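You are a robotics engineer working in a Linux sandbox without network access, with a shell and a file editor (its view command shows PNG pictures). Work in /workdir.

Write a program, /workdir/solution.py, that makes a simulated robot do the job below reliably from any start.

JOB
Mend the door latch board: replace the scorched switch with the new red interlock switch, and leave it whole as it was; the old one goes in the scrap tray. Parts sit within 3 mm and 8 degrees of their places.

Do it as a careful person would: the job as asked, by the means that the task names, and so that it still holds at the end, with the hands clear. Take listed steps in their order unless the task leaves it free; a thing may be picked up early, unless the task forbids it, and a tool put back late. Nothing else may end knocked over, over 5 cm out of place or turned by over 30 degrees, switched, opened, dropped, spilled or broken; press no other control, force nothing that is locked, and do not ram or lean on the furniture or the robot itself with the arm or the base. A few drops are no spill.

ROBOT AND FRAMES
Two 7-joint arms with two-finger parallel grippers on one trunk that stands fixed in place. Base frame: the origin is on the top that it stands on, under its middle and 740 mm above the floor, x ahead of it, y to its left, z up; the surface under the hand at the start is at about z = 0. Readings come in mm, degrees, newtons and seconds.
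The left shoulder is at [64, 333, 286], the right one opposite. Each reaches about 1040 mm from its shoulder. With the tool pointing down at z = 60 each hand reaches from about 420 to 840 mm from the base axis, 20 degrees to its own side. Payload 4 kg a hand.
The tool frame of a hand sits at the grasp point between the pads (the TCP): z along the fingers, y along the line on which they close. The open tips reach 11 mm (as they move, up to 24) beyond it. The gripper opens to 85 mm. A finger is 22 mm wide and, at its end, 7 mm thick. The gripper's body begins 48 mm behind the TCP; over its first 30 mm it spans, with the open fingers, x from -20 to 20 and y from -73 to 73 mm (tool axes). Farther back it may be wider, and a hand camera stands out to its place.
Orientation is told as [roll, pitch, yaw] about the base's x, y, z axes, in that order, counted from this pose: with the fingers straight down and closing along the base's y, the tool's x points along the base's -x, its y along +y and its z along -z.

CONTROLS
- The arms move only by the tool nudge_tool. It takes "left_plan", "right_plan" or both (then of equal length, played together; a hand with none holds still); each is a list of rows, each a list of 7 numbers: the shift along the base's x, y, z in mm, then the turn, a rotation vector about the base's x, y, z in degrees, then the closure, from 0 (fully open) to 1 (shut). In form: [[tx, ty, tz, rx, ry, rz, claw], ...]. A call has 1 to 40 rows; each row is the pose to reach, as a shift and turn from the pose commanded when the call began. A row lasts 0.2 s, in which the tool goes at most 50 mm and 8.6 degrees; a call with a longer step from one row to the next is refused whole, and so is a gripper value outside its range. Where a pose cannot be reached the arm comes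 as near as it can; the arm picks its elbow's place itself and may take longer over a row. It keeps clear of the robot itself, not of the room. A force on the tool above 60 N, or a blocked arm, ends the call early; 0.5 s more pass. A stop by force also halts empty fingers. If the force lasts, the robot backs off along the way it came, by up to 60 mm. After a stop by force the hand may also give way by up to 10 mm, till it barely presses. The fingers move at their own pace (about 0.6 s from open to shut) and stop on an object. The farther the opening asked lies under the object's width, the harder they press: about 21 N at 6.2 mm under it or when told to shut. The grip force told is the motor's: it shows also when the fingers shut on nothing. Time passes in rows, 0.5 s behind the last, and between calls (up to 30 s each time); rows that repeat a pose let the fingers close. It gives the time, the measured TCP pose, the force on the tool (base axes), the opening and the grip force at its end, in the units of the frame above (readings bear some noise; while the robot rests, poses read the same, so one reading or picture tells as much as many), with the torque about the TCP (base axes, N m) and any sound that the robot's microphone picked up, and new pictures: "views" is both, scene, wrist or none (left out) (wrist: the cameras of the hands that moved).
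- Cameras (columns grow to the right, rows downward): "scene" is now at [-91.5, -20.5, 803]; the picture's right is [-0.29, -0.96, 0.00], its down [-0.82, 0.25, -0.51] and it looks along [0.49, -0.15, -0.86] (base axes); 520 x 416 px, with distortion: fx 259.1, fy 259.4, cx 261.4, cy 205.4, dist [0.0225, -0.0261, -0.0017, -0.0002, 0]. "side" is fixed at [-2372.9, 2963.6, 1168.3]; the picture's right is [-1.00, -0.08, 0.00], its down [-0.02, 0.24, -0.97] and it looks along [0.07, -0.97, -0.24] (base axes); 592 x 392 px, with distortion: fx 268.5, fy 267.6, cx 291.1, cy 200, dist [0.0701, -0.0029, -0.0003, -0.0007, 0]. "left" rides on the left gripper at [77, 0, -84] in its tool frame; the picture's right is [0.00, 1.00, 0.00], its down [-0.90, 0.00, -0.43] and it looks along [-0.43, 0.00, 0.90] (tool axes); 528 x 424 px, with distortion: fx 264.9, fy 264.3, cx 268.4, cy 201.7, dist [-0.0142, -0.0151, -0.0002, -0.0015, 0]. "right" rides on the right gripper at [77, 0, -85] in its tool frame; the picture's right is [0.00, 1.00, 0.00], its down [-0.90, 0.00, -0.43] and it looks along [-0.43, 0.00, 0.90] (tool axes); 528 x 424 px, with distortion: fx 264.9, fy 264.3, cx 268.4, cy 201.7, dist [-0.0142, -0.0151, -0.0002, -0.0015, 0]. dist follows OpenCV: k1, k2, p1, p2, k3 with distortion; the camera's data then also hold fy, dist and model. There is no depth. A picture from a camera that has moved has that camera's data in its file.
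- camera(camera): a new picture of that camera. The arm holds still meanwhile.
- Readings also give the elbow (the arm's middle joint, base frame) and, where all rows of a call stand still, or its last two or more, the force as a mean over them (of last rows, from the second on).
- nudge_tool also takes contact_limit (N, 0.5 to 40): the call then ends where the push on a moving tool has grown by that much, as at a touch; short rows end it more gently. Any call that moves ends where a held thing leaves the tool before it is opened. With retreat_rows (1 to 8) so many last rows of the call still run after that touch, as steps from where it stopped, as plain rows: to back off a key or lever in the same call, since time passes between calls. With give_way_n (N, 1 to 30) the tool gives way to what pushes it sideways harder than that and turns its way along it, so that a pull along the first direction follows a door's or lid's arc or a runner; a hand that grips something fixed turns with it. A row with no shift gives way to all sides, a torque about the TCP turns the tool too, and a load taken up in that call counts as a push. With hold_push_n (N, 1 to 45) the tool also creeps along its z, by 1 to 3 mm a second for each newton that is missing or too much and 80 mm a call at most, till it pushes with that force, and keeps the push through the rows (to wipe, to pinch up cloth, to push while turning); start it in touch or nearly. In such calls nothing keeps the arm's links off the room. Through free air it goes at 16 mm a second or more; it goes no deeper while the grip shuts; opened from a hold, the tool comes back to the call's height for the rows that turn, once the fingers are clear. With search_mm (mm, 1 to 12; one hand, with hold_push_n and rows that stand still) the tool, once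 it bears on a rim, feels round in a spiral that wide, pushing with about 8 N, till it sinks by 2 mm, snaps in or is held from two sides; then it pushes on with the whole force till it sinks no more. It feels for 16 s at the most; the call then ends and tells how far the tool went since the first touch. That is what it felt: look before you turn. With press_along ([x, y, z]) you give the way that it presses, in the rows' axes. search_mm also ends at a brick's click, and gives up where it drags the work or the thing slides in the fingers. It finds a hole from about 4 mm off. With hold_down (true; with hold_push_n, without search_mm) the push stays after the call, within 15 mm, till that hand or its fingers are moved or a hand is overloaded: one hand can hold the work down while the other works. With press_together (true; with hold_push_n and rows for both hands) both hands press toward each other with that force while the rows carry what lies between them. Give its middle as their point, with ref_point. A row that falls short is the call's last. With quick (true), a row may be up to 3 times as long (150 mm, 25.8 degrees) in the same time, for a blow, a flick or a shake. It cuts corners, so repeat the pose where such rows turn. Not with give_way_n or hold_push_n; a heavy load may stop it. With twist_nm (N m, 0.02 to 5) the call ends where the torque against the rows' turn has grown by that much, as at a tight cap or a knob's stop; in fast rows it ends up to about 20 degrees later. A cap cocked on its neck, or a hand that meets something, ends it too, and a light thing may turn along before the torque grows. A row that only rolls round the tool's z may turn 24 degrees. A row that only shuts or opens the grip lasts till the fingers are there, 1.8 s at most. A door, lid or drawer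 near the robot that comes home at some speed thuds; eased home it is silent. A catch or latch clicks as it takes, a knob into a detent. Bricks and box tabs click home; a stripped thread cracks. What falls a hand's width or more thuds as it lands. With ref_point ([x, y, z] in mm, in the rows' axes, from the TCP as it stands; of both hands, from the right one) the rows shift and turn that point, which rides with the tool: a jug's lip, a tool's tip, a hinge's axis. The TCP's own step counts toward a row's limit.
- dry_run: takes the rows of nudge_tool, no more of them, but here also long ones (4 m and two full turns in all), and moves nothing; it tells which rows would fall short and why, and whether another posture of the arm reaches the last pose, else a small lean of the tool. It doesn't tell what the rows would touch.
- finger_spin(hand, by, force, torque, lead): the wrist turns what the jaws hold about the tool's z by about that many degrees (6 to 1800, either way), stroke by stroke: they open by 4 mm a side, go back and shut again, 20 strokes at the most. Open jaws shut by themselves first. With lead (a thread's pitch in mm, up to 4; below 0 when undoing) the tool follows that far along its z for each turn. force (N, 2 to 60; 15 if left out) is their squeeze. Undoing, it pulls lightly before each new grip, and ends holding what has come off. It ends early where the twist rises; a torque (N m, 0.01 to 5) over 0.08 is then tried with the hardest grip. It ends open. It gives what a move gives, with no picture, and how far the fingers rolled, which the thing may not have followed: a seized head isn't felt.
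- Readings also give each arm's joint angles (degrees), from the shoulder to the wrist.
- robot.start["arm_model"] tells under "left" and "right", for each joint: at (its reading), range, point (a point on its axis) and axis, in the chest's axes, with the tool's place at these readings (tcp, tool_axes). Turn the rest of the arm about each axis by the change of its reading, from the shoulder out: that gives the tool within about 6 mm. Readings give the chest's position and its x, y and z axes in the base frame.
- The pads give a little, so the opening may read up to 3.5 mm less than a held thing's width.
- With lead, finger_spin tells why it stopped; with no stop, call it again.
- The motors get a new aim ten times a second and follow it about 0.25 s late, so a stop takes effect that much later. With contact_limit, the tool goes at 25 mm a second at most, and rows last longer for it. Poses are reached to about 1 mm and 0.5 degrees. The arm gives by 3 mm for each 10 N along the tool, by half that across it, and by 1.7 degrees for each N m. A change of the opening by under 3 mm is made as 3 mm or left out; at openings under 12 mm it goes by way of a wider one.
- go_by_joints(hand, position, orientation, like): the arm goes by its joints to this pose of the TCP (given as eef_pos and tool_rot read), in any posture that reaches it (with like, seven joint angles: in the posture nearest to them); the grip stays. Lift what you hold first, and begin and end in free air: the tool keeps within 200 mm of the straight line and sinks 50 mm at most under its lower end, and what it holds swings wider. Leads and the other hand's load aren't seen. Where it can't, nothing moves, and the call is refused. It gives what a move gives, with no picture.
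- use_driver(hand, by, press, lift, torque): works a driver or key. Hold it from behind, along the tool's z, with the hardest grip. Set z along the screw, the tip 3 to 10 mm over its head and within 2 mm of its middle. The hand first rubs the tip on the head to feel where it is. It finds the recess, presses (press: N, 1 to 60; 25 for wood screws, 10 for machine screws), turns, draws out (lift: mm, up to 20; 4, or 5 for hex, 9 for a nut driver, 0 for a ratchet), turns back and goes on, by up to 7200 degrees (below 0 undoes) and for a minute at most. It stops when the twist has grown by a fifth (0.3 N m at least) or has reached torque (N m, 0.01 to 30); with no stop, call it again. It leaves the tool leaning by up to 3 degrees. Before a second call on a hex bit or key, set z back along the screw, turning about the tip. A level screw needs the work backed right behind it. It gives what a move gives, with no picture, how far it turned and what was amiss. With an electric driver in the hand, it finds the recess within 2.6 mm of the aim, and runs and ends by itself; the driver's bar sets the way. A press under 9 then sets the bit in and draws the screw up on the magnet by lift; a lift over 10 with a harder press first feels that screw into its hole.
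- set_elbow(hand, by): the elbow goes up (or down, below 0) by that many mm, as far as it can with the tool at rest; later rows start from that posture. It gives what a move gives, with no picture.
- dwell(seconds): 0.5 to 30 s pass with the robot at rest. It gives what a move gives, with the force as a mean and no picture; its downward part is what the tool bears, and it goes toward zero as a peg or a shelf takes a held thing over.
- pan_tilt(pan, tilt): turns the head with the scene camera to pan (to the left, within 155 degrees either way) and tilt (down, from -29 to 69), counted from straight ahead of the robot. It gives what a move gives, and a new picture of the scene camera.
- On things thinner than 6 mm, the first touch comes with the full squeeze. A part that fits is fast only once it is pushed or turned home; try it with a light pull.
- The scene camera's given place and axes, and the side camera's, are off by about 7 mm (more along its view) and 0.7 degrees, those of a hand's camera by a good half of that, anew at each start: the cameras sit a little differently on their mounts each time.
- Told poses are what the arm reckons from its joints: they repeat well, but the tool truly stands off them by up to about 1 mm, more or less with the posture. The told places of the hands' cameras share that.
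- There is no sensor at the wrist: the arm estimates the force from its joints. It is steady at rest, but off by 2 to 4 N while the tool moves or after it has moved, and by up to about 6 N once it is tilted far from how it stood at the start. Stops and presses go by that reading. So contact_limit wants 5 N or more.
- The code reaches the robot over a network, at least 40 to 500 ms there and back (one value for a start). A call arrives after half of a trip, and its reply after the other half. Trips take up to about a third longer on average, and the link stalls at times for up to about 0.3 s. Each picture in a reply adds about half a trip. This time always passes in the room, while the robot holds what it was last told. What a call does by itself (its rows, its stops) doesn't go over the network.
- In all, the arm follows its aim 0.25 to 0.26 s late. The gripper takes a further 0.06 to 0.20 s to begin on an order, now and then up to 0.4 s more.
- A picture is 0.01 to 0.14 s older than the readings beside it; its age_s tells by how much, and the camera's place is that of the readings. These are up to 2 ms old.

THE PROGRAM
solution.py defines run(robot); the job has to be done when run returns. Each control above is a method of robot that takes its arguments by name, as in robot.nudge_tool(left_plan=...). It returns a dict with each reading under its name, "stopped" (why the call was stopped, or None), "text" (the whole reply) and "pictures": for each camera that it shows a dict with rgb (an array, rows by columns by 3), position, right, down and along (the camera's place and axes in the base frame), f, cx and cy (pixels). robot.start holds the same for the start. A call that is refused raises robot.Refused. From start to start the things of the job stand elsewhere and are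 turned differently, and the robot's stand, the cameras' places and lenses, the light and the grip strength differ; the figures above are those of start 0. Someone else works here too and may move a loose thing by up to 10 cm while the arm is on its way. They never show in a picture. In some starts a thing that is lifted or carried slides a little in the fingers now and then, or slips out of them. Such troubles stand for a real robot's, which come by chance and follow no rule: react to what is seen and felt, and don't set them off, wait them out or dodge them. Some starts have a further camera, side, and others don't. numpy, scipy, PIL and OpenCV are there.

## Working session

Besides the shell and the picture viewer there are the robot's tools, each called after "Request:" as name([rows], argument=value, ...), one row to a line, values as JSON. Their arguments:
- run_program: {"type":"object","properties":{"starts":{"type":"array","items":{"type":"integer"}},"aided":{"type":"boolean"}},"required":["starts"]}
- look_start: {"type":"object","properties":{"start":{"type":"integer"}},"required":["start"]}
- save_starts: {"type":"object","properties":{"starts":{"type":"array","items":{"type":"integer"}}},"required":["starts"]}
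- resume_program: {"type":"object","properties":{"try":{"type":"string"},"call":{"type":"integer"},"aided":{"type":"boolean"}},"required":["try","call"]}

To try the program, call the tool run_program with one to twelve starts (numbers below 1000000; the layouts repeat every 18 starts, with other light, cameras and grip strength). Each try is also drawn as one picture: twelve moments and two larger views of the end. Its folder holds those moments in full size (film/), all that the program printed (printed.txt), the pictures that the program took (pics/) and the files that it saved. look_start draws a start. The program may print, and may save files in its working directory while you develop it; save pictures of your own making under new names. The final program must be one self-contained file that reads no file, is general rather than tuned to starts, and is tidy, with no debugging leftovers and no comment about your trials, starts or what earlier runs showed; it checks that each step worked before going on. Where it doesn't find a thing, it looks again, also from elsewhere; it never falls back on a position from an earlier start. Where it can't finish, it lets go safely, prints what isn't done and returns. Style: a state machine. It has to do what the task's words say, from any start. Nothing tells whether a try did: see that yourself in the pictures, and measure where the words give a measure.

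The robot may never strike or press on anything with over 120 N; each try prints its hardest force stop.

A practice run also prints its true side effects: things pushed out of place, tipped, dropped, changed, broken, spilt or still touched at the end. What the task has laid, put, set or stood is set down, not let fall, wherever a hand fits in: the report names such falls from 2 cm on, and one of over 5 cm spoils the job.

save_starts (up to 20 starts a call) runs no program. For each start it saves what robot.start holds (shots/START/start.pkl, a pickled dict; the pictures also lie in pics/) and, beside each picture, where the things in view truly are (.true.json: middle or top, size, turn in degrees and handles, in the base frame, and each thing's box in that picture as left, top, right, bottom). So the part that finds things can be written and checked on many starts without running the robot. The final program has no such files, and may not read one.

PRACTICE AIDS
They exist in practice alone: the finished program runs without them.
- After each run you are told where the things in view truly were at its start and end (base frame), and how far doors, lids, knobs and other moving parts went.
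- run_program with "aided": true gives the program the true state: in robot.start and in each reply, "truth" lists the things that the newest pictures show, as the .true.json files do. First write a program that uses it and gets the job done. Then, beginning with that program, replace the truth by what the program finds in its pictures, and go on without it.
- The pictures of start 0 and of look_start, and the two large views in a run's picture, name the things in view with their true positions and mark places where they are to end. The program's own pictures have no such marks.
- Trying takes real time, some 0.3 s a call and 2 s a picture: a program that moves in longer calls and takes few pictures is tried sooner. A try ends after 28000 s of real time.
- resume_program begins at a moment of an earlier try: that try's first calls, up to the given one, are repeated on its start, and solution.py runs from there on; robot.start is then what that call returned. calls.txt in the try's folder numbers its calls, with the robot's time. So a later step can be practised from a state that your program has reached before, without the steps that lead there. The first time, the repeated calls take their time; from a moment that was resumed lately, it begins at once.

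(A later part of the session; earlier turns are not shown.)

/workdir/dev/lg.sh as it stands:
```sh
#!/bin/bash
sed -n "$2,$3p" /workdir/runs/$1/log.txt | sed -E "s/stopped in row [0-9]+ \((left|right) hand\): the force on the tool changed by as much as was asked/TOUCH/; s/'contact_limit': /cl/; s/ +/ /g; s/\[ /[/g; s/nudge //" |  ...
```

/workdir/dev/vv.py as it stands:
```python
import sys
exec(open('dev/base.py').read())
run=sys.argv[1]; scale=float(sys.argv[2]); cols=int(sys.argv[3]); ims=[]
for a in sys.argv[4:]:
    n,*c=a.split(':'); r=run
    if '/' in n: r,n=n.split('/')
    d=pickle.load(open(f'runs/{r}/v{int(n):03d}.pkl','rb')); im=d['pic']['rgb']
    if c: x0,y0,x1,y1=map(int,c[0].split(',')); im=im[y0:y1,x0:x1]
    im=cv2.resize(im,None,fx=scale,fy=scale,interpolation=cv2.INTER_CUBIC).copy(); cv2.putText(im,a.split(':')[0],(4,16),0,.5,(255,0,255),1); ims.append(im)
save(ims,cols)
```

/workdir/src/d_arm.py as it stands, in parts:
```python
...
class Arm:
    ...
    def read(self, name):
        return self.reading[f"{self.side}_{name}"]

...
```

Request:
run_program(starts=[18,19,20,21,22,23,24,25,26,27,28,29])

```text
start 18: the program ran to its end; ended at 351 s after 177 calls; force stops 0; side effects: none; picture: runs/015_start18/film.png
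truly, at the start (base frame, mm): latch board middle [377.0, -217.0, 24.0], turned -24.0 degrees; grey monitor switch middle [344.0, -198.0, 24.0], turned -24.0 degrees; blue sensing switch middle [417.0, -230.0, 24.0], turned -24.0 degrees; keeper bar middle [377.0, -217.0, 34.0], turned -24.0 degrees; retainer cap middle [439.0, -245.0, 47.0], turned -24.0 degrees; scorched switch middle [380.0, -214.0, 24.0], turned -24.0 degrees; scrap top [511.0, -387.0, 4.0], turned -45.0 degrees; leaflet middle [551.0, -71.0, 133.0], turned -40.0 degrees; scrap tray middle [511.0, -387.0, 12.0], turned -45.0 degrees
truly, at the end (base frame, mm): latch board middle [377.0, -217.0, 24.0], turned -24.0 degrees; grey monitor switch middle [344.0, -198.0, 24.0], turned -24.0 degrees; red interlock switch middle [381.0, -214.0, 24.0], turned -24.0 degrees; blue sensing switch middle [417.0, -230.0, 24.0], turned -24.0 degrees; keeper bar middle [378.0, -217.0, 34.0], turned -24.0 degrees; retainer cap middle [315.0, -190.0, 47.0], turned -24.0 degrees; retainer cap middle [439.0, -245.0, 47.0], turned -174.0 degrees; scorched switch middle [511.0, -386.0, 9.0], turned -15.0 degrees; scrap top [511.0, -387.0, 4.0], turned -45.0 degrees; scrap tray middle [511.0, -387.0, 12.0], turned -45.0 degrees; leaflet middle [551.0, -71.0, 133.0], turned -40.0 degrees
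The latch board is mended.

start 19: the program ran to its end; ended at 305 s after 157 calls; force stops 0; side effects: none; picture: runs/015_start19/film.png
truly, at the start (base frame, mm): latch board middle [226.0, 143.0, 24.0], turned -115.0 degrees; grey monitor switch middle [246.0, 176.0, 24.0], turned -115.0 degrees; red interlock switch middle [99.0, 27.0, 5.0], turned 154.0 degrees; blue sensing switch middle [213.0, 104.0, 24.0], turned -115.0 degrees; keeper bar middle [226.0, 143.0, 34.0], turned -115.0 degrees; retainer cap middle [255.0, 205.0, 47.0], turned -115.0 degrees; retainer cap middle [198.0, 81.0, 47.0], turned -115.0 degrees; scorched switch middle [230.0, 140.0, 24.0], turned -115.0 degrees; scrap top [187.0, -135.0, 4.0], turned -90.0 degrees; leaflet middle [428.0, 249.0, 133.0], turned -91.0 degrees; scrap tray middle [187.0, -135.0, 12.0], turned -90.0 degrees
truly, at the end (base frame, mm): latch board middle [226.0, 143.0, 24.0], turned -114.0 degrees; grey monitor switch middle [246.0, 176.0, 24.0], turned -114.0 degrees; red interlock switch middle [230.0, 140.0, 24.0], turned -114.0 degrees; blue sensing switch middle [213.0, 104.0, 24.0], turned -114.0 degrees; keeper bar middle [227.0, 143.0, 34.0], turned -114.0 degrees; retainer cap middle [255.0, 205.0, 47.0], turned -2.0 degrees; retainer cap middle [198.0, 81.0, 47.0], turned 152.0 degrees; scorched switch middle [185.0, -135.0, 9.0], turned 179.0 degrees; scrap top [187.0, -135.0, 4.0], turned -90.0 degrees; scrap tray middle [187.0, -135.0, 12.0], turned -90.0 degrees; leaflet middle [428.0, 249.0, 133.0], turned -91.0 degrees
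The latch board is mended.

start 20: the program ran to its end; ended at 265 s after 164 calls; force stops 0; side effects: none; picture: runs/015_start20/film.png
truly, at the start (base frame, mm): latch board middle [251.0, 51.0, 24.0], turned -114.0 degrees; grey monitor switch middle [270.0, 85.0, 24.0], turned -114.0 degrees; keeper bar middle [251.0, 51.0, 34.0], turned -114.0 degrees; retainer cap middle [278.0, 113.0, 47.0], turned -114.0 degrees; scorched switch middle [254.0, 48.0, 24.0], turned -114.0 degrees; scrap top [237.0, -185.0, 4.0], turned -90.0 degrees; leaflet middle [477.0, 53.0, 133.0], turned -81.0 degrees; scrap tray middle [237.0, -185.0, 12.0], turned -90.0 degrees
truly, at the end (base frame, mm): latch board middle [251.0, 51.0, 24.0], turned -114.0 degrees; grey monitor switch middle [270.0, 85.0, 24.0], turned -114.0 degrees; red interlock switch middle [254.0, 48.0, 24.0], turned -114.0 degrees; blue sensing switch middle [238.0, 12.0, 24.0], turned -114.0 degrees; keeper bar middle [251.0, 52.0, 34.0], turned -114.0 degrees; retainer cap middle [278.0, 113.0, 47.0], turned -54.0 degrees; retainer cap middle [223.0, -11.0, 47.0], turned -143.0 degrees; scorched switch middle [233.0, -185.0, 9.0], turned 150.0 degrees; scrap top [237.0, -185.0, 4.0], turned -90.0 degrees; scrap tray middle [237.0, -185.0, 12.0], turned -90.0 degrees; leaflet middle [477.0, 53.0, 133.0], turned -81.0 degrees
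The latch board is mended.

start 21: the program ran to its end; ended at 236 s after 128 calls; force stops 0; side effects: none; picture: runs/015_start21/film.png
truly, at the start (base frame, mm): latch board middle [301.0, -131.0, 24.0], turned -41.0 degrees; keeper bar middle [301.0, -131.0, 34.0], turned -41.0 degrees; retainer cap middle [352.0, -176.0, 47.0], turned -41.0 degrees; scrap top [440.0, -317.0, 4.0], turned -45.0 degrees; leaflet middle [490.0, -5.0, 133.0], turned -53.0 degrees; scrap tray middle [440.0, -317.0, 12.0], turned -45.0 degrees
truly, at the end (base frame, mm): latch board middle [301.0, -131.0, 24.0], turned -41.0 degrees; grey monitor switch middle [274.0, -103.0, 24.0], turned -41.0 degrees; red interlock switch middle [304.0, -129.0, 24.0], turned -41.0 degrees; blue sensing switch middle [335.0, -155.0, 24.0], turned -41.0 degrees; keeper bar middle [154.0, -145.0, 8.0], turned -60.0 degrees; retainer cap middle [189.0, -47.0, 8.0], turned -28.0 degrees; scrap tray middle [440.0, -317.0, 12.0], turned -45.0 degrees; leaflet middle [490.0, -5.0, 133.0], turned -53.0 degrees
FIT_BAR: the keeper bar slipped out of the fingers
FIT_BAR: the keeper bar is not where it was
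FIT_BAR: the keeper bar is not where it was
FIT_BAR: the keeper bar is not where it was
Not done: the retainer cap is not on the board; the retainer cap is not on the board; the keeper bar is not on the board

start 22: the program ran to its end; ended at 341 s after 202 calls; force stops 0; side effects: none; picture: runs/015_start22/film.png
truly, at the start (base frame, mm): latch board middle [305.0, -338.0, 24.0], turned 7.0 degrees; grey monitor switch middle [266.0, -338.0, 24.0], turned 7.0 degrees; red interlock switch middle [371.0, -205.0, 5.0], turned 54.0 degrees; blue sensing switch middle [346.0, -329.0, 24.0], turned 7.0 degrees; keeper bar middle [305.0, -338.0, 34.0], turned 7.0 degrees; retainer cap middle [237.0, -345.0, 47.0], turned 7.0 degrees; retainer cap middle [373.0, -330.0, 47.0], turned 7.0 degrees; scorched switch middle [306.0, -333.0, 24.0], turned 7.0 degrees; scrap top [511.0, -387.0, 4.0], turned -45.0 degrees; leaflet middle [529.0, -47.0, 133.0], turned -45.0 degrees; scrap tray middle [511.0, -387.0, 12.0], turned -45.0 degrees
truly, at the end (base frame, mm): latch board middle [305.0, -338.0, 24.0], turned 7.0 degrees; grey monitor switch middle [266.0, -338.0, 24.0], turned 7.0 degrees; red interlock switch middle [306.0, -334.0, 24.0], turned 7.0 degrees; blue sensing switch middle [346.0, -329.0, 24.0], turned 7.0 degrees; keeper bar middle [305.0, -338.0, 34.0], turned 7.0 degrees; retainer cap middle [237.0, -345.0, 47.0], turned 11.0 degrees; retainer cap middle [373.0, -330.0, 47.0], turned -53.0 degrees; scorched switch middle [511.0, -383.0, 9.0], turned 15.0 degrees; scrap top [511.0, -387.0, 4.0], turned -45.0 degrees; scrap tray middle [511.0, -387.0, 12.0], turned -45.0 degrees; leaflet middle [529.0, -47.0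, 133.0], turned -45.0 degrees
FIT_CAP: the retainer cap has been moved
FIT_CAP: the retainer cap sits badly in the fingers
The latch board is mended.

start 23: the program ran to its end; ended at 281 s after 161 calls; force stops 0; side effects: none; picture: runs/015_start23/film.png
truly, at the start (base frame, mm): latch board middle [217.0, 119.0, 24.0], turned -105.0 degrees; grey monitor switch middle [231.0, 156.0, 24.0], turned -105.0 degrees; red interlock switch middle [241.0, 350.0, 5.0], turned -170.0 degrees; blue sensing switch middle [211.0, 79.0, 24.0], turned -105.0 degrees; keeper bar middle [217.0, 119.0, 34.0], turned -105.0 degrees; retainer cap middle [235.0, 185.0, 47.0], turned -105.0 degrees; retainer cap middle [199.0, 54.0, 47.0], turned -105.0 degrees; scorched switch middle [221.0, 117.0, 24.0], turned -105.0 degrees; scrap top [187.0, -135.0, 4.0], turned -90.0 degrees; leaflet middle [442.0, 168.0, 133.0], turned -78.0 degrees; scrap tray middle [187.0, -135.0, 12.0], turned -90.0 degrees
truly, at the end (base frame, mm): latch board middle [217.0, 119.0, 24.0], turned -105.0 degrees; grey monitor switch middle [231.0, 156.0, 24.0], turned -105.0 degrees; red interlock switch middle [221.0, 117.0, 24.0], turned -105.0 degrees; blue sensing switch middle [210.0, 79.0, 24.0], turned -105.0 degrees; keeper bar middle [217.0, 120.0, 34.0], turned -105.0 degrees; retainer cap middle [235.0, 185.0, 47.0], turned -45.0 degrees; retainer cap middle [195.0, 1.0, 9.0], turned 180.0 degrees; scorched switch middle [185.0, -137.0, 9.0], turned 180.0 degrees; scrap top [187.0, -135.0, 4.0], turned -90.0 degrees; scrap tray middle [187.0, -135.0, 12.0], turned -90.0 degrees; leaflet middle [442.0, 168.0, 133.0], turned -78.0 degrees
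REMOVE_CAP: the retainer cap slipped out of the fingers
FIT_CAP: the retainer cap is not where it was
FIT_CAP: the fingers did not get hold of the retainer cap
FIT_CAP: the retainer cap is not where it was
Not done: the retainer cap is not on the board

start 24: the program ran to its end; ended at 366 s after 203 calls; force stops 0; side effects: none; picture: runs/015_start24/film.png
truly, at the start (base frame, mm): latch board middle [207.0, 11.0, 24.0], turned -135.0 degrees; red interlock switch middle [234.0, 179.0, 5.0], turned -96.0 degrees; keeper bar middle [207.0, 11.0, 34.0], turned -135.0 degrees; retainer cap middle [255.0, 59.0, 47.0], turned -135.0 degrees; retainer cap middle [159.0, -36.0, 47.0], turned -135.0 degrees; scrap top [237.0, -185.0, 4.0], turned -90.0 degrees; leaflet middle [472.0, 10.0, 133.0], turned -75.0 degrees; scrap tray middle [237.0, -185.0, 12.0], turned -90.0 degrees
truly, at the end (base frame, mm): latch board middle [207.0, 11.0, 24.0], turned -135.0 degrees; grey monitor switch middle [237.0, 36.0, 24.0], turned -135.0 degrees; red interlock switch middle [209.0, 8.0, 24.0], turned -136.0 degrees; blue sensing switch middle [181.0, -21.0, 24.0], turned -135.0 degrees; keeper bar middle [207.0, 12.0, 34.0], turned -135.0 degrees; retainer cap middle [255.0, 59.0, 47.0], turned -104.0 degrees; retainer cap middle [159.0, -36.0, 47.0], turned 15.0 degrees; scorched switch middle [238.0, -190.0, 9.0], turned -150.0 degrees; scrap top [237.0, -185.0, 4.0], turned -90.0 degrees; scrap tray middle [237.0, -185.0, 12.0], turned -90.0 degrees; leaflet middle [472.0, 10.0, 133.0], turned -75.0 degrees
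FIT_CAP: the retainer cap sits badly in the fingers
The latch board is mended.

start 25: the program ran to its end; ended at 320 s after 176 calls; force stops 0; side effects: none; picture: runs/015_start25/film.png
truly, at the start (base frame, mm): latch board middle [365.0, -272.0, 24.0], turned -56.0 degrees; grey monitor switch middle [347.0, -237.0, 24.0], turned -56.0 degrees; red interlock switch middle [180.0, -230.0, 5.0], turned -8.0 degrees; blue sensing switch middle [392.0, -303.0, 24.0], turned -56.0 degrees; keeper bar middle [365.0, -272.0, 34.0], turned -56.0 degrees; retainer cap middle [327.0, -216.0, 47.0], turned -56.0 degrees; retainer cap middle [403.0, -328.0, 47.0], turned -56.0 degrees; scorched switch middle [369.0, -270.0, 24.0], turned -56.0 degrees; scrap top [511.0, -387.0, 4.0], turned -45.0 degrees; leaflet middle [481.0, -50.0, 133.0], turned -58.0 degrees; scrap tray middle [511.0, -387.0, 12.0], turned -45.0 degrees
truly, at the end (base frame, mm): latch board middle [365.0, -272.0, 24.0], turned -56.0 degrees; grey monitor switch middle [347.0, -237.0, 24.0], turned -56.0 degrees; red interlock switch middle [369.0, -270.0, 24.0], turned -55.0 degrees; blue sensing switch middle [392.0, -303.0, 24.0], turned -56.0 degrees; keeper bar middle [365.0, -272.0, 34.0], turned -56.0 degrees; retainer cap middle [327.0, -216.0, 47.0], turned -55.0 degrees; retainer cap middle [403.0, -328.0, 47.0], turned -85.0 degrees; scorched switch middle [519.0, -384.0, 9.0], turned -45.0 degrees; scrap top [511.0, -388.0, 4.0], turned -45.0 degrees; scrap tray middle [511.0, -388.0, 12.0], turned -45.0 degrees; leaflet middle [481.0, -50.0, 133.0], turned -58.0 degrees
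The latch board is mended.

start 26: the program ran to its end; ended at 278 s after 162 calls; force stops 0; side effects: none; picture: runs/015_start26/film.png
truly, at the start (base frame, mm): latch board middle [230.0, -23.0, 24.0], turned -76.0 degrees; red interlock switch middle [256.0, 206.0, 5.0], turned 81.0 degrees; scrap top [287.0, -235.0, 4.0], turned -90.0 degrees; leaflet middle [523.0, 63.0, 133.0], turned -86.0 degrees; scrap tray middle [287.0, -235.0, 12.0], turned -90.0 degrees
truly, at the end (base frame, mm): latch board middle [230.0, -23.0, 24.0], turned -77.0 degrees; grey monitor switch middle [225.0, 16.0, 24.0], turned -77.0 degrees; red interlock switch middle [234.0, -23.0, 24.0], turned -77.0 degrees; blue sensing switch middle [243.0, -62.0, 24.0], turned -77.0 degrees; keeper bar middle [230.0, -23.0, 34.0], turned -77.0 degrees; retainer cap middle [214.0, 44.0, 47.0], turned -76.0 degrees; retainer cap middle [246.0, -89.0, 47.0], turned -137.0 degrees; scorched switch middle [296.0, -237.0, 9.0], turned -90.0 degrees; scrap top [287.0, -235.0, 4.0], turned -90.0 degrees; scrap tray middle [287.0, -235.0, 12.0], turned -90.0 degrees; leaflet middle [523.0, 63.0, 133.0], turned -86.0 degrees
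The latch board is mended.

start 27: the program ran to its end; ended at 357 s after 213 calls; force stops 0; side effects: none; picture: runs/015_start27/film.png
truly, at the start (base frame, mm): latch board middle [232.0, 191.0, 24.0], turned -52.0 degrees; red interlock switch middle [65.0, 176.0, 5.0], turned -77.0 degrees; blue sensing switch middle [260.0, 160.0, 24.0], turned -52.0 degrees; keeper bar middle [232.0, 190.0, 34.0], turned -52.0 degrees; retainer cap middle [190.0, 244.0, 47.0], turned -52.0 degrees; retainer cap middle [273.0, 137.0, 47.0], turned -52.0 degrees; scrap top [187.0, -35.0, 4.0], turned -90.0 degrees; leaflet middle [491.0, 239.0, 133.0], turned -94.0 degrees; scrap tray middle [187.0, -35.0, 12.0], turned -90.0 degrees
truly, at the end (base frame, mm): latch board middle [232.0, 191.0, 24.0], turned -53.0 degrees; grey monitor switch middle [212.0, 224.0, 24.0], turned -53.0 degrees; red interlock switch middle [236.0, 192.0, 24.0], turned -52.0 degrees; blue sensing switch middle [260.0, 160.0, 24.0], turned -53.0 degrees; keeper bar middle [232.0, 191.0, 34.0], turned -52.0 degrees; retainer cap middle [191.0, 245.0, 47.0], turned -53.0 degrees; retainer cap middle [273.0, 137.0, 47.0], turned -172.0 degrees; scorched switch middle [193.0, -33.0, 9.0], turned -60.0 degrees; scrap top [187.0, -35.0, 4.0], turned -90.0 degrees; scrap tray middle [187.0, -35.0, 12.0], turned -90.0 degrees; leaflet middle [491.0, 239.0, 133.0], turned -94.0 degrees
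FIT_SWITCH: the red interlock switch has been moved
FIT_SWITCH: the red interlock switch did not go on
The latch board is mended.

start 28: the program ran to its end; ended at 292 s after 178 calls; force stops 0; side effects: none; picture: runs/015_start28/film.png
truly, at the start (base frame, mm): latch board middle [176.0, 13.0, 24.0], turned -56.0 degrees; red interlock switch middle [286.0, 343.0, 5.0], turned 18.0 degrees; blue sensing switch middle [202.0, -19.0, 24.0], turned -56.0 degrees; keeper bar middle [176.0, 13.0, 34.0], turned -56.0 degrees; retainer cap middle [214.0, -43.0, 47.0], turned -56.0 degrees; scorched switch middle [180.0, 14.0, 24.0], turned -56.0 degrees; scrap top [287.0, -185.0, 4.0], turned -90.0 degrees; leaflet middle [497.0, 194.0, 133.0], turned -105.0 degrees; scrap tray middle [287.0, -185.0, 12.0], turned -90.0 degrees
truly, at the end (base frame, mm): latch board middle [176.0, 13.0, 24.0], turned -56.0 degrees; grey monitor switch middle [158.0, 48.0, 24.0], turned -56.0 degrees; red interlock switch middle [180.0, 14.0, 24.0], turned -56.0 degrees; blue sensing switch middle [202.0, -19.0, 24.0], turned -56.0 degrees; keeper bar middle [176.0, 13.0, 34.0], turned -56.0 degrees; retainer cap middle [138.0, 69.0, 47.0], turned 154.0 degrees; retainer cap middle [214.0, -43.0, 47.0], turned -55.0 degrees; scorched switch middle [293.0, -186.0, 9.0], turned -60.0 degrees; scrap top [287.0, -185.0, 4.0], turned -90.0 degrees; scrap tray middle [287.0, -185.0, 12.0], turned -90.0 degrees; leaflet middle [497.0, 194.0, 133.0], turned -105.0 degrees
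FIT_SWITCH: the red interlock switch is not where it was
The latch board is mended.

start 29: the program ran to its end; ended at 329 s after 182 calls; force stops 0; side effects: none; picture: runs/015_start29/film.png
truly, at the start (base frame, mm): latch board middle [280.0, 114.0, 24.0], turned -93.0 degrees; red interlock switch middle [176.0, -156.0, 5.0], turned 117.0 degrees; keeper bar middle [280.0, 114.0, 34.0], turned -93.0 degrees; retainer cap middle [284.0, 181.0, 47.0], turned -93.0 degrees; retainer cap middle [277.0, 46.0, 47.0], turned -93.0 degrees; scrap top [287.0, -235.0, 4.0], turned -90.0 degrees; leaflet middle [571.0, -21.0, 133.0], turned -93.0 degrees; scrap tray middle [287.0, -235.0, 12.0], turned -90.0 degrees
truly, at the end (base frame, mm): latch board middle [280.0, 114.0, 24.0], turned -93.0 degrees; grey monitor switch middle [286.0, 152.0, 24.0], turned -93.0 degrees; red interlock switch middle [285.0, 112.0, 24.0], turned -92.0 degrees; blue sensing switch middle [283.0, 72.0, 24.0], turned -93.0 degrees; keeper bar middle [280.0, 113.0, 34.0], turned -93.0 degrees; retainer cap middle [284.0, 181.0, 47.0], turned -92.0 degrees; retainer cap middle [277.0, 46.0, 47.0], turned 27.0 degrees; scorched switch middle [283.0, -238.0, 9.0], turned 150.0 degrees; scrap top [287.0, -235.0, 4.0], turned -90.0 degrees; leaflet middle [571.0, -21.0, 133.0], turned -93.0 degrees; scrap tray middle [287.0, -235.0, 12.0], turned -90.0 degrees
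The latch board is mended.
```

```bash
cd /workdir && cat > dev/at.sh <<'EOF'
#!/bin/bash
# at.sh run pattern before after [nth]
n=$(grep -n "$2" /workdir/runs/$1/log.txt | sed -n "${5:-1}p" | cut -d: -f1); echo "--- $1"; /workdir/dev/lg.sh $1 $((n-$3)) $((n+$4)) 170
EOF
chmod +x dev/at.sh; dev/at.sh 015_start21 slipped 3 9; dev/at.sh 015_start23 slipped 3 7; dev/at.sh 015_start22 badly 9 0; dev/at.sh 015_start24 badly 9 0;  dev/at.sh 015_start27 "not go on" 34 0
```

```text
--- 015_start21
 #106 l n=4 d=[0. 0. 0.] -> [139.6 -151.7 26. ] [0.2 0. 120.1] F=[0.3 -1.3 3. ] o=15.9 
 #107 l n=4 d=[0. 0. 6.] {cl35.0} -> [139.7 -151.6 32.2] [0.2 0. 120.1] F=[0.5 -1.3 -0.6] o=15.9 
 #108 l n=7 d=[0. 0. 67.9] -> [140. -151. 85.6] [0.2 0.1 120.1] F=[0.1 -2. 0. ] o=0.0 stopped in row 6 (left hand): the held thing left the tool; the commanded pose is no
!! the keeper bar slipped out of the fingers
== recover t=195.6 cpu=15
 #109 l n=4 d=[0. 0. 0.] -> [139.9 -150.9 85.5] [0.2 0. 120.1] F=[0.2 -2.2 -0.1] o=30.0 
 #110 l n=2 d=[0. 0. 14.4] -> [140. -150.9 100.7] [0.2 0.1 120.1] F=[-0.1 -1.6 -0.8] o=30.0 
== search t=198.6 cpu=15
 #111 l n=16 d=[0.4 0.1 129.8] -> [139.8 -151.1 229.9] [0. -0.2 -125.3] F=[-0.3 -2.2 0.8] o=30.0 
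 look v032 left [139.8 -151.1 229.9] y-125.3 t-0.2
 spot ['BAR'] 0.88 [154.38 -146.87 0. ] y120.0 t-0.0
== fit_bar t=202.5 cpu=15
 #113 l n=16 d=[14.2 4.1 -130. ] -> [154.9 -146.6 100. ] [0.2 -0.1 120. ] F=[-0.8 -1.2 1. ] o=30.0 
--- 015_start23
 #48 r n=3 d=[0.6 -79.8 -0.1] -> [199.7 -26.3 100.2] [-0.1 0.3 -90.3] F=[-0.4 1.4 -1.8] o=17.7 
 look v015 right [199.7 -26.3 100.2] y-90.3 t0.3
 #50 r n=5 d=[-0.1 -0.1 -43. ] -> [199.2 -26.4 69.4] [-0.2 0.1 -90.2] F=[-1.5 0.8 -1.2] o=0.0 stopped in row 4 (right hand): the held thing left the tool; the commanded p
!! the retainer cap slipped out of the fingers
== recover t=97.9 cpu=13
 #51 r n=4 d=[0. 0. 0.] -> [199.3 -26.3 69.3] [-0.1 0.1 -90.2] F=[-1. 1. -1.] o=29.9 
 #52 r n=4 d=[0. 0. 30.6] -> [199. -26.3 100.4] [-0.1 0.2 -90.1] F=[1.1 0. -1.2] o=29.9 
== search t=101.4 cpu=13
 #53 r n=15 d=[-0.9 -0.2 129.9] -> [198.2 -26.5 230. ] [0.3 -0.2 20.7] F=[0. 1.6 -0.1] o=29.9 
 look v016 right [198.2 -26.5 230. ] y20.7 t-0.2
 spot ['CAP'] 1.00 [196.8 0.49 0. ] y0.0 t-0.0
--- 015_start22
 fit ['CAP'] [452.33 -290.18 0. ] y119.9 t-0.0 d=[0.51 -0.34 0. ] dy=0.00 sup=0.74
 #170 l n=7 d=[0.5 -0.6 -18.2] {cl7.0} -> [448.3 -287.3 29. ] [0.1 11.9 149.7] F=[2.2 -0.6 -1.1] o=29.6 
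 #171 l n=4 d=[0. 0. 0.] -> [448.3 -287.3 28.8] [0.1 11.9 149.7] F=[2.1 -0.9 -1.1] o=17.7 
 #172 l n=4 d=[0. 0. 6.] {cl35.0} -> [448.2 -287.2 34.8] [0.1 12. 149.7] F=[2.2 -1.2 -1.2] o=17.7 
 #173 l n=7 d=[0. 0. 65.] -> [447.8 -287.4 100. ] [0.1 11.9 149.7] F=[2. -1. -0.5] o=17.7 
 #174 l n=4 d=[-77.8 -38.2 0. ] -> [370.5 -325.8 100.3] [0.1 11.9 126.3] F=[3.6 -0.8 -0.6] o=17.7 
 look v048 left [370.5 -325.8 100.3] y126.3 t11.9
 fit ['BOARD'] [305.05 -341.83 0. ] y6.5 t-0.0 d=[-0.6 0.3 0. ] dy=0.01 sup=0.97
 fit ['CAP'] [372.76 -329.56 71.5 ] y126.5 t0.0 d=[-0.3 0.48 0. ] dy=0.00 sup=0.54
!! the retainer cap sits badly in the fingers
--- 015_start24
 #170 l n=20 d=[54.9 53.7 0. ] -> [153.2 -43.9 99.4] [0.1 0.1 179.6] F=[0.8 1.6 3.3] o=17.9 
 #171 l n=2 d=[4.8 5.8 0.2] -> [158.2 -38.5 100.1] [-0.2 0.2 -165.5] F=[0. 1.3 -0.9] o=17.9 
 #172 go_by l n=1 d=[0 0 0] -> [158.3 -38.1 100. ] [0.2 0. -165.5] F=[0.8 4. -0.2] o=17.9 
 look v046 left [158.3 -38.1 100. ] y-165.5 t0.0
 fit ['BOARD'] [203.58 13.1 0. ] y-135.1 t-0.0 d=[-0.43 -0.18 0. ] dy=-0.02 sup=0.95
 fit ['CAP'] [158.53 -38.75 72.8 ] y-165.2 t-0.2 d=[-0.35 -0.65 0. ] dy=0.00 sup=0.92
 #174 l n=8 d=[-0. 0.6 -21.8] {cl7.0} -> [158.6 -37.2 77.9] [0.3 0.1 -165.5] F=[0. 2.2 0.4] o=17.9 
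 look v047 left [158.6 -37.2 77.9] y-165.5 t0.1
 fit ['CAP'] [158.69 -38.09 50.7 ] y-165.2 t-0.1 d=[-0.2 -0.21 0. ] dy=0.00 sup=0.54
!! the retainer cap sits badly in the fingers
--- 015_start27
 #100 r n=4 d=[0. 0. 6.] {cl35.0} -> [148.1 154.7 31.9] [0. -0.2 -163.9] F=[-0.3 1.3 -1.8] o=16.1 
 #101 r n=7 d=[0. 0. 67.9] -> [148.2 154.9 100.4] [0. -0.2 -163.9] F=[0.3 0.8 -1.7] o=16.1 
 #102 r n=3 d=[89.1 39.5 -0.1] -> [237.2 193.9 98.5] [-0.1 -0.1 -142. ] F=[-0.5 0.9 0. ] o=16.1 
 look v029 right [237.2 193.9 98.5] y-142.0 t-0.1
 fit ['BOARD'] [229.78 187.94 0. ] y-52.1 t-0.0 d=[-0.55 -0.06 0. ] dy=0.01 sup=0.94
 fit ['SWITCH'] [234.1 189.62 72.69] y-52.1 t0.2 d=[0.73 -0.98 0. ] dy=0.00 sup=0.84
 #104 r n=15 d=[-1.1 1. -44.8] {cl7.0} -> [236.8 195.1 54.6] [0. 0. -142.1] F=[0.7 -0.7 1.4] o=16.1 
 look v030 right [236.8 195.1 54.6] y-142.1 t0.0
 fit ['SWITCH'] [233.7 191.39 28.78] y-52.2 t0.1 d=[-0.06 0.57 0. ] dy=0.00 sup=0.81
 fit ['BOARD'] [230.21 188.18 0. ] y-52.1 t-0.0 d=[0.43 0.25 0. ] dy=-0.03 sup=0.93
 #106 r n=1 d=[0.5 -0.3 0. ] -> [236.9 195.2 55.1] [0. 0. -142.1] F=[0.6 -0.6 1.3] o=16.1 
 #107 r n=16 d=[-0. -0.1 -15.1] {cl7.0} -> [237. 194.3 50.7] [0. 0. -142.1] F=[0. -0.6 1.6] o=16.1 TOUCH; the commanded pose now lies on the row's line, as far along as t
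 look v031 right [237. 194.3 50.7] y-142.1 t0.0
 #109 r n=2 d=[-0.1 0.5 4.1] {cl7.0} -> [237.1 195.8 54.7] [0.4 -0.3 -142.1] F=[-0.8 -0.4 -1.4] o=16.1 
 look v032 right [237.1 195.8 54.7] y-142.1 t-0.3
 fit ['SWITCH'] [233.28 191.47 28.92] y-52.2 t-0.3 d=[-0.72 -0.4 0. ] dy=0.00 sup=0.95
 fit ['BOARD'] [229.88 188.01 0. ] y-52.1 t-0.0 d=[-0.32 -0.18 0. ] dy=0.01 sup=0.92
 #111 r n=1 d=[0.4 0.2 0. ] -> [237.1 195.3 55.1] [0.3 -0.3 -142.1] F=[-0.9 -0.3 -1.3] o=16.1 
 #112 r n=16 d=[0.1 -0.1 -15.1] {cl7.0} -> [237.2 195.2 51.4] [0.4 -0.4 -142.1] F=[-1.5 0.1 1. ] o=16.1 TOUCH; the commanded pose now lies on the row's line, as far along
 look v033 right [237.2 195.2 51.4] y-142.1 t-0.4
 #114 r n=2 d=[0.1 -0.2 3.4] {cl7.0} -> [236.9 194.9 54. ] [0. 0. -141.6] F=[0. 1.3 -0.4] o=16.1 
 look v034 right [236.9 194.9 54. ] y-141.6 t0.0
 fit ['SWITCH'] [233.88 191.37 28.18] y-51.7 t0.1 d=[0.77 0.61 0. ] dy=0.00 sup=0.85
 fit ['BOARD'] [230.26 188.2 0. ] y-52.1 t-0.0 d=[0.37 0.19 0. ] dy=0.01 sup=0.92
 #116 r n=1 d=[-0.4 -0.4 0. ] -> [237. 195.2 54.2] [0. 0. -141.6] F=[-0.1 1.3 -0.5] o=16.1 
 #117 r n=15 d=[-0. -0.2 -14.8] {cl7.0} -> [236.9 195. 51.3] [0. 0. -141.6] F=[1. 0.8 0.4] o=16.1 TOUCH; the commanded pose now lies on the row's line, as far along as th
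 look v035 right [236.9 195. 51.3] y-141.6 t0.0
 #119 r n=2 d=[-0. -0.4 3.5] {cl7.0} -> [237. 194.6 54.6] [0. 0. -142.1] F=[0.2 1.5 -1.1] o=16.1 
 look v036 right [237. 194.6 54.6] y-142.1 t0.0
 fit ['SWITCH'] [233.77 190.9 28.78] y-52.2 t0.1 d=[-0.18 -0.2 0. ] dy=0.00 sup=0.88
 fit ['BOARD'] [230.15 188.12 0. ] y-52.0 t-0.0 d=[-0.11 -0.08 0. ] dy=0.04 sup=0.93
 #121 r n=1 d=[0.1 0.1 0. ] -> [237. 194.6 54.5] [0. 0. -142.1] F=[0.1 1.5 -1. ] o=16.1 
 #122 r n=15 d=[-0. 0. -14.9] {cl7.0} -> [237. 194.7 51.4] [0. -0.1 -142.1] F=[-1.2 1. 0.5] o=16.1 TOUCH; the commanded pose now lies on the row's line, as far along as t
 look v037 right [237. 194.7 51.4] y-142.1 t-0.1
!! the red interlock switch did not go on
```

```bash
cd /workdir && python3 dev/vv.py 015_start27 2.5 4 30:190,120,350,310 31:190,120,350,310 37:190,120,350,310 29:190,120,350,310 015_start22/48:190,120,350,310 015_start24/46:190,120,350,310 015_start24/47:190,120,350,310 015_start23/18:190,120,350,310; dev/at.sh 015_start27 "not go on" 44 0 | head -12;  dev/at.sh 015_start27 "not go on" 0 42 | grep -v "^ #.*n=4 d=\[0. 0. 0.\]" | tail -22
```

```text
--- 015_start27
== fit_switch t=174.6 cpu=14
 #93 r n=3 d=[83. -22.9 -0.1] -> [149.7 155. 100.5] [-0.1 -0.2 -162.8] F=[-1.3 0.7 -1.3] o=31.2 
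 #94 r n=4 d=[0. 0. 0.] -> [150. 154.6 100.5] [0. -0.2 -162.9] F=[-0.7 0. -1.1] o=28.1 
 look v027 right [150. 154.6 100.5] y-162.9 t-0.2
 fit ['SWITCH'] [144.14 153.16 0. ] y-73.3 t-0.0 d=[-0.96 -0.24 0. ] dy=-0.27 sup=0.64
 #96 r n=2 d=[-1. -0.2 -56.1] -> [148.9 154.8 44.4] [0.1 -0.2 -163.4] F=[0.1 -1.3 0.6] o=28.1 
 look v028 right [148.9 154.8 44.4] y-163.4 t-0.2
 fit ['SWITCH'] [143.9 153.07 0. ] y-74.0 t-0.0 d=[-0.24 -0.09 0. ] dy=-0.71 sup=0.74
 #98 r n=7 d=[-0.2 -0.2 -18.1] {cl7.0} -> [148.7 153.9 25.5] [0.1 -0.2 -163.9] F=[-1.3 0.4 0.6] o=28.1 
 #99 r n=4 d=[0. 0. 0.] -> [148.7 154.8 25.8] [0.1 -0.2 -163.9] F=[-1.4 0.1 0.4] o=16.1 
 #100 r n=4 d=[0. 0. 6.] {cl35.0} -> [148.1 154.7 31.9] [0. -0.2 -163.9] F=[-0.3 1.3 -1.8] o=16.1 
 #138 r n=4 d=[0. 0. 6.] {cl35.0} -> [301.5 -2.4 31.5] [0.2 0.2 -150.1] F=[0.6 1.6 -2.7] o=16.1 
 #139 r n=7 d=[0. 0. 67.8] -> [301.6 -2.5 100.4] [0.2 0.2 -150.1] F=[1.6 0.8 -2.1] o=16.1 
 #140 r n=6 d=[-64.2 196.9 -0.1] -> [236.8 194.5 99.2] [0.3 0.2 -142. ] F=[0.9 1.1 -1. ] o=16.1 
 look v042 right [236.8 194.5 99.2] y-142.0 t0.2
 fit ['BOARD'] [229.88 188.02 0. ] y-52.1 t-0.0 d=[-0.26 -0.1 0. ] dy=-0.08 sup=0.92
 fit ['SWITCH'] [232.13 190.23 73.1 ] y-52.1 t-0.1 d=[-0.85 -0.9 0. ] dy=0.00 sup=0.92
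 #142 r n=15 d=[0.8 0.7 -44.7] {cl7.0} -> [238.2 194.5 54.6] [0.1 0.2 -142. ] F=[-0.1 0.5 1.2] o=16.1 
 look v043 right [238.2 194.5 54.6] y-142.0 t0.2
 fit ['SWITCH'] [234.12 190.55 28.5 ] y-52.1 t0.1 d=[0.64 0.25 0. ] dy=0.00 sup=0.93
 fit ['BOARD'] [230.25 188.1 0. ] y-52.1 t-0.0 d=[0.37 0.08 0. ] dy=0.06 sup=0.93
 #144 r n=1 d=[-0.3 -0.2 0. ] -> [238.1 194.8 55.3] [0.1 0.3 -142. ] F=[0.1 0.3 1.3] o=16.1 
 #145 r n=16 d=[-0.1 0. -15.1] {cl7.0} -> [237.4 194.4 44.7] [0.2 0. -142.1] F=[-0.1 -0.2 0.5] o=16.1 TOUCH; the commanded pose now lies on the row's line, as far along a
 #147 r n=6 d=[0. 0. 55.3] -> [237.9 194.5 100.9] [0.2 0.1 -142.1] F=[-0.1 0.7 -3.1] o=28.1 
 look v044 right [237.9 194.5 100.9] y-142.1 t0.1
 fit ['BOARD'] [229.81 188.04 0. ] y-52.1 t-0.0 d=[-0.44 -0.05 0. ] dy=-0.02 sup=0.88
 fit ['SWITCH'] [233.32 190.58 19. ] y-51.8 t-0.0 d=[-0.04 -0.22 0. ] dy=0.27 sup=0.90
== fit_bar t=251.8 cpu=15
 #149 r n=6 d=[-163.7 -82.5 -0.3] -> [74.6 111.9 100.3] [-0.3 -0.1 179.7] F=[0.5 0.6 -0.4] o=28.1 
 look v045 right [74.6 111.9 100.3] y179.7 t-0.1
 fit ['BAR'] [74.82 111.46 0. ] y0.2 t-0.0 d=[0.96 -0.66 0. ] dy=0.11 sup=0.91
 #151 r n=2 d=[0.7 -0.6 -55.9] -> [75.4 111.9 43.9] [0.2 -0.1 -179.5] F=[0.8 1.2 1. ] o=28.1 
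 look v046 right [75.4 111.9 43.9] y-179.5 t-0.1
```

View /workdir/view/a.png

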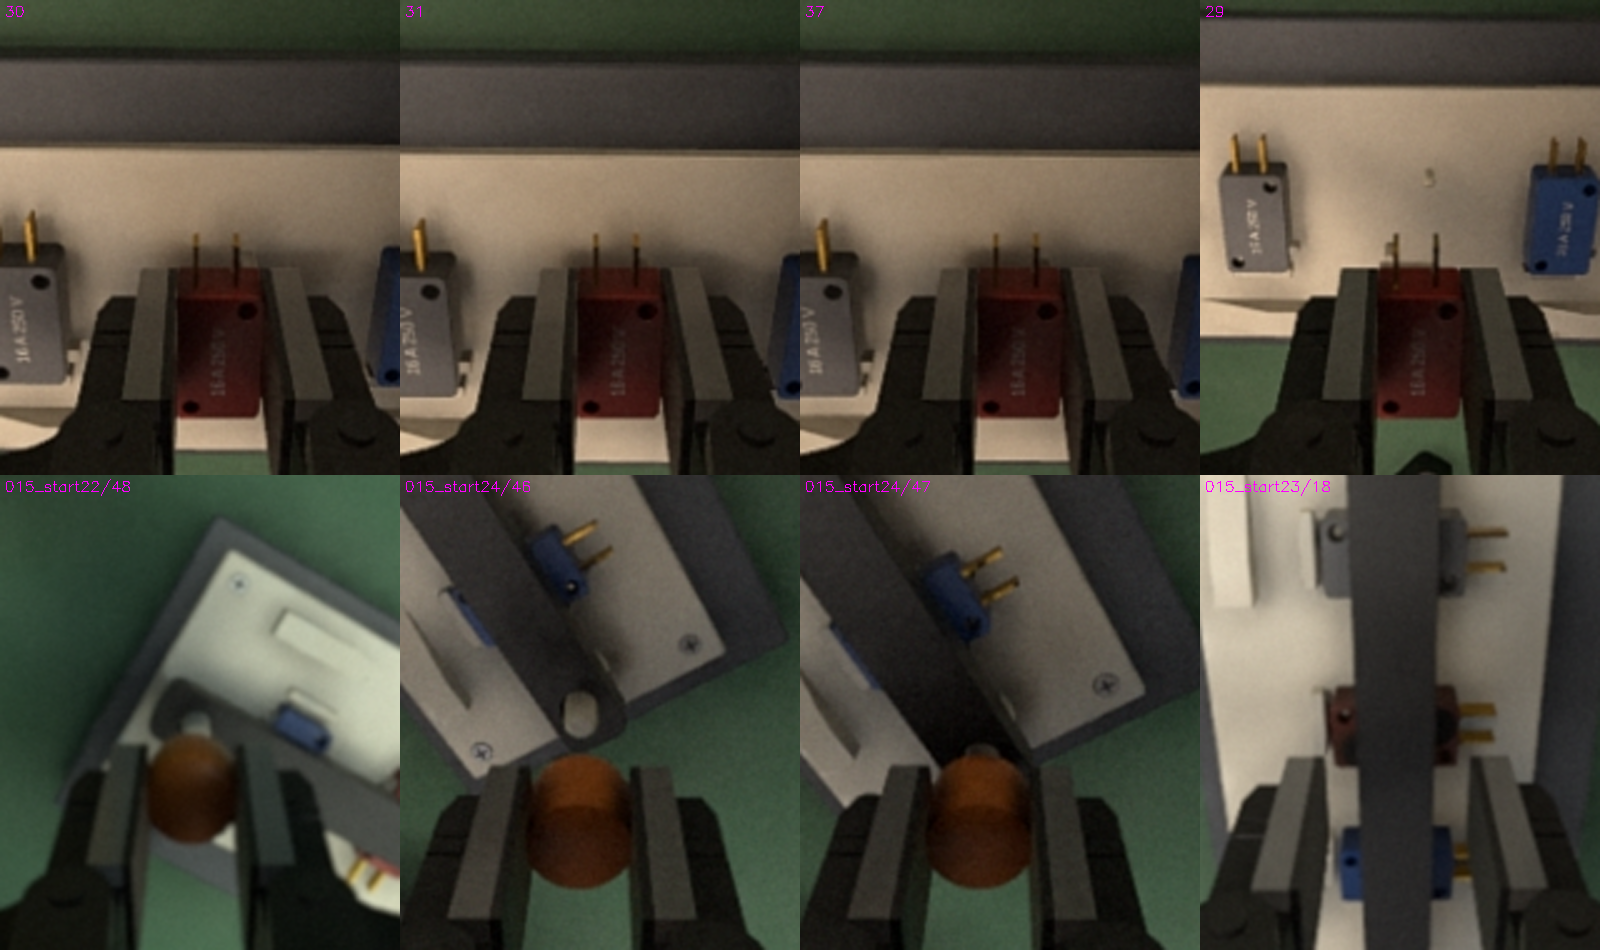

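```bash
cd /workdir && cat > dev/slides.py <<'EOF'
import sys,glob,re,numpy as np
for d in sorted(sum([glob.glob(f'runs/{r}_start*') for r in sys.argv[1:]],[]),key=lambda x:int(x.split('start')[1])):
    out=[];st='';prev=''
    L=open(d+'/log.txt').read().split('\n')
    for i,l in enumerate(L):
        if l.startswith('=='): st=l.split()[1]
        m=re.match(r"\s+fit \['(\w+)'\] \[(.*?)\] y(\S+) t(\S+) d=\[(.*?)\] dy=(\S+) sup=(\S+)",l)
        if m and m[1] in('CAP','BAR','SWITCH'):
            p=np.array(m[2].split(),float);dd=np.array(m[5].split(),float)
            inhand=p[2]>45 or (m[1]=='SWITCH' and p[2]>22); laid=st.startswith('remove')
            if (inhand or laid) and np.linalg.norm(dd)>1.7: out.append(f"{st}@{i}:{m[1]} d={dd} t{m[4]} s{m[7]}")
    if out: print(d[5:],' ; '.join(out[:5]))
EOF
python3 dev/slides.py 012 013 014 015 | cut -c1-300; dev/at.sh 015_start23 "FIT\|fit_cap" 0 16 2 | grep look;  python3 dev/vv.py 015_start21 1 3 32 33 34 015_start23/16 015_start23/44 015_start23/46
```

```text
013_start2 fit_switch@160:SWITCH d=[ 2.3  -0.96  0.  ] t-0.1 s1.00 ; fit_cap@241:CAP d=[1.16 1.36 0.  ] t-0.2 s0.94
013_start4 fit_bar@183:BAR d=[-2.74  0.02 -5.36] t-0.1 s0.82
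013_start5 fit_bar@158:BAR d=[-0.66  0.73 -3.59] t1.3 s0.87
013_start6 fit_switch@133:SWITCH d=[-0.92  1.64  0.  ] t0.0 s0.99 ; fit_cap@214:CAP d=[1.73 0.6  0.  ] t0.3 s0.86
014_start9 fit_bar@166:BAR d=[ 0.91  0.59 -4.06] t-0.1 s0.82
014_start10 fit_switch@139:SWITCH d=[-1.16 -1.35  0.  ] t0.1 s0.90 ; fit_bar@165:BAR d=[-0.17 -1.05 -3.63] t0.0 s0.86 ; fit_cap@192:CAP d=[-1.61 -0.65  0.  ] t0.1 s0.93
014_start12 fit_bar@159:BAR d=[-1.36 -0.16 -4.67] t0.5 s0.83
014_start15 fit_switch@152:SWITCH d=[-1.6  -0.69  0.  ] t0.1 s0.78
015_start18 fit_switch@157:SWITCH d=[-0.52 -1.89  0.  ] t-0.2 s0.73
015_start20 fit_bar@167:BAR d=[-1.94 -0.21 -3.26] t0.9 s0.81
015_start23 fit_bar@163:BAR d=[-0.03  0.16 -3.78] t1.2 s0.80
015_start24 fit_cap@273:CAP d=[-0.06 -1.71  0.  ] t-0.1 s0.90
015_start26 fit_cap@219:CAP d=[-1.76 -0.44  0.  ] t-0.1 s0.74 ; fit_cap@222:CAP d=[1.86 0.17 0.  ] t-0.2 s0.60
015_start27 fit_bar@232:BAR d=[-0.01  0.54 -4.92] t-0.1 s0.84
015_start28 fit_bar@190:BAR d=[-0.24 -0.32 -2.36] t-0.2 s0.92
015_start29 fit_bar@196:BAR d=[-1.16  0.61 -3.85] t1.3 s0.78
 look v040 right [197.4 1.1 99.9] y-59.8 t0.2
 look v041 right [197.5 0.9 44.5] y-59.8 t0.1
 look v042 right [196.3 2.7 230.3] y22.9 t-0.2
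```

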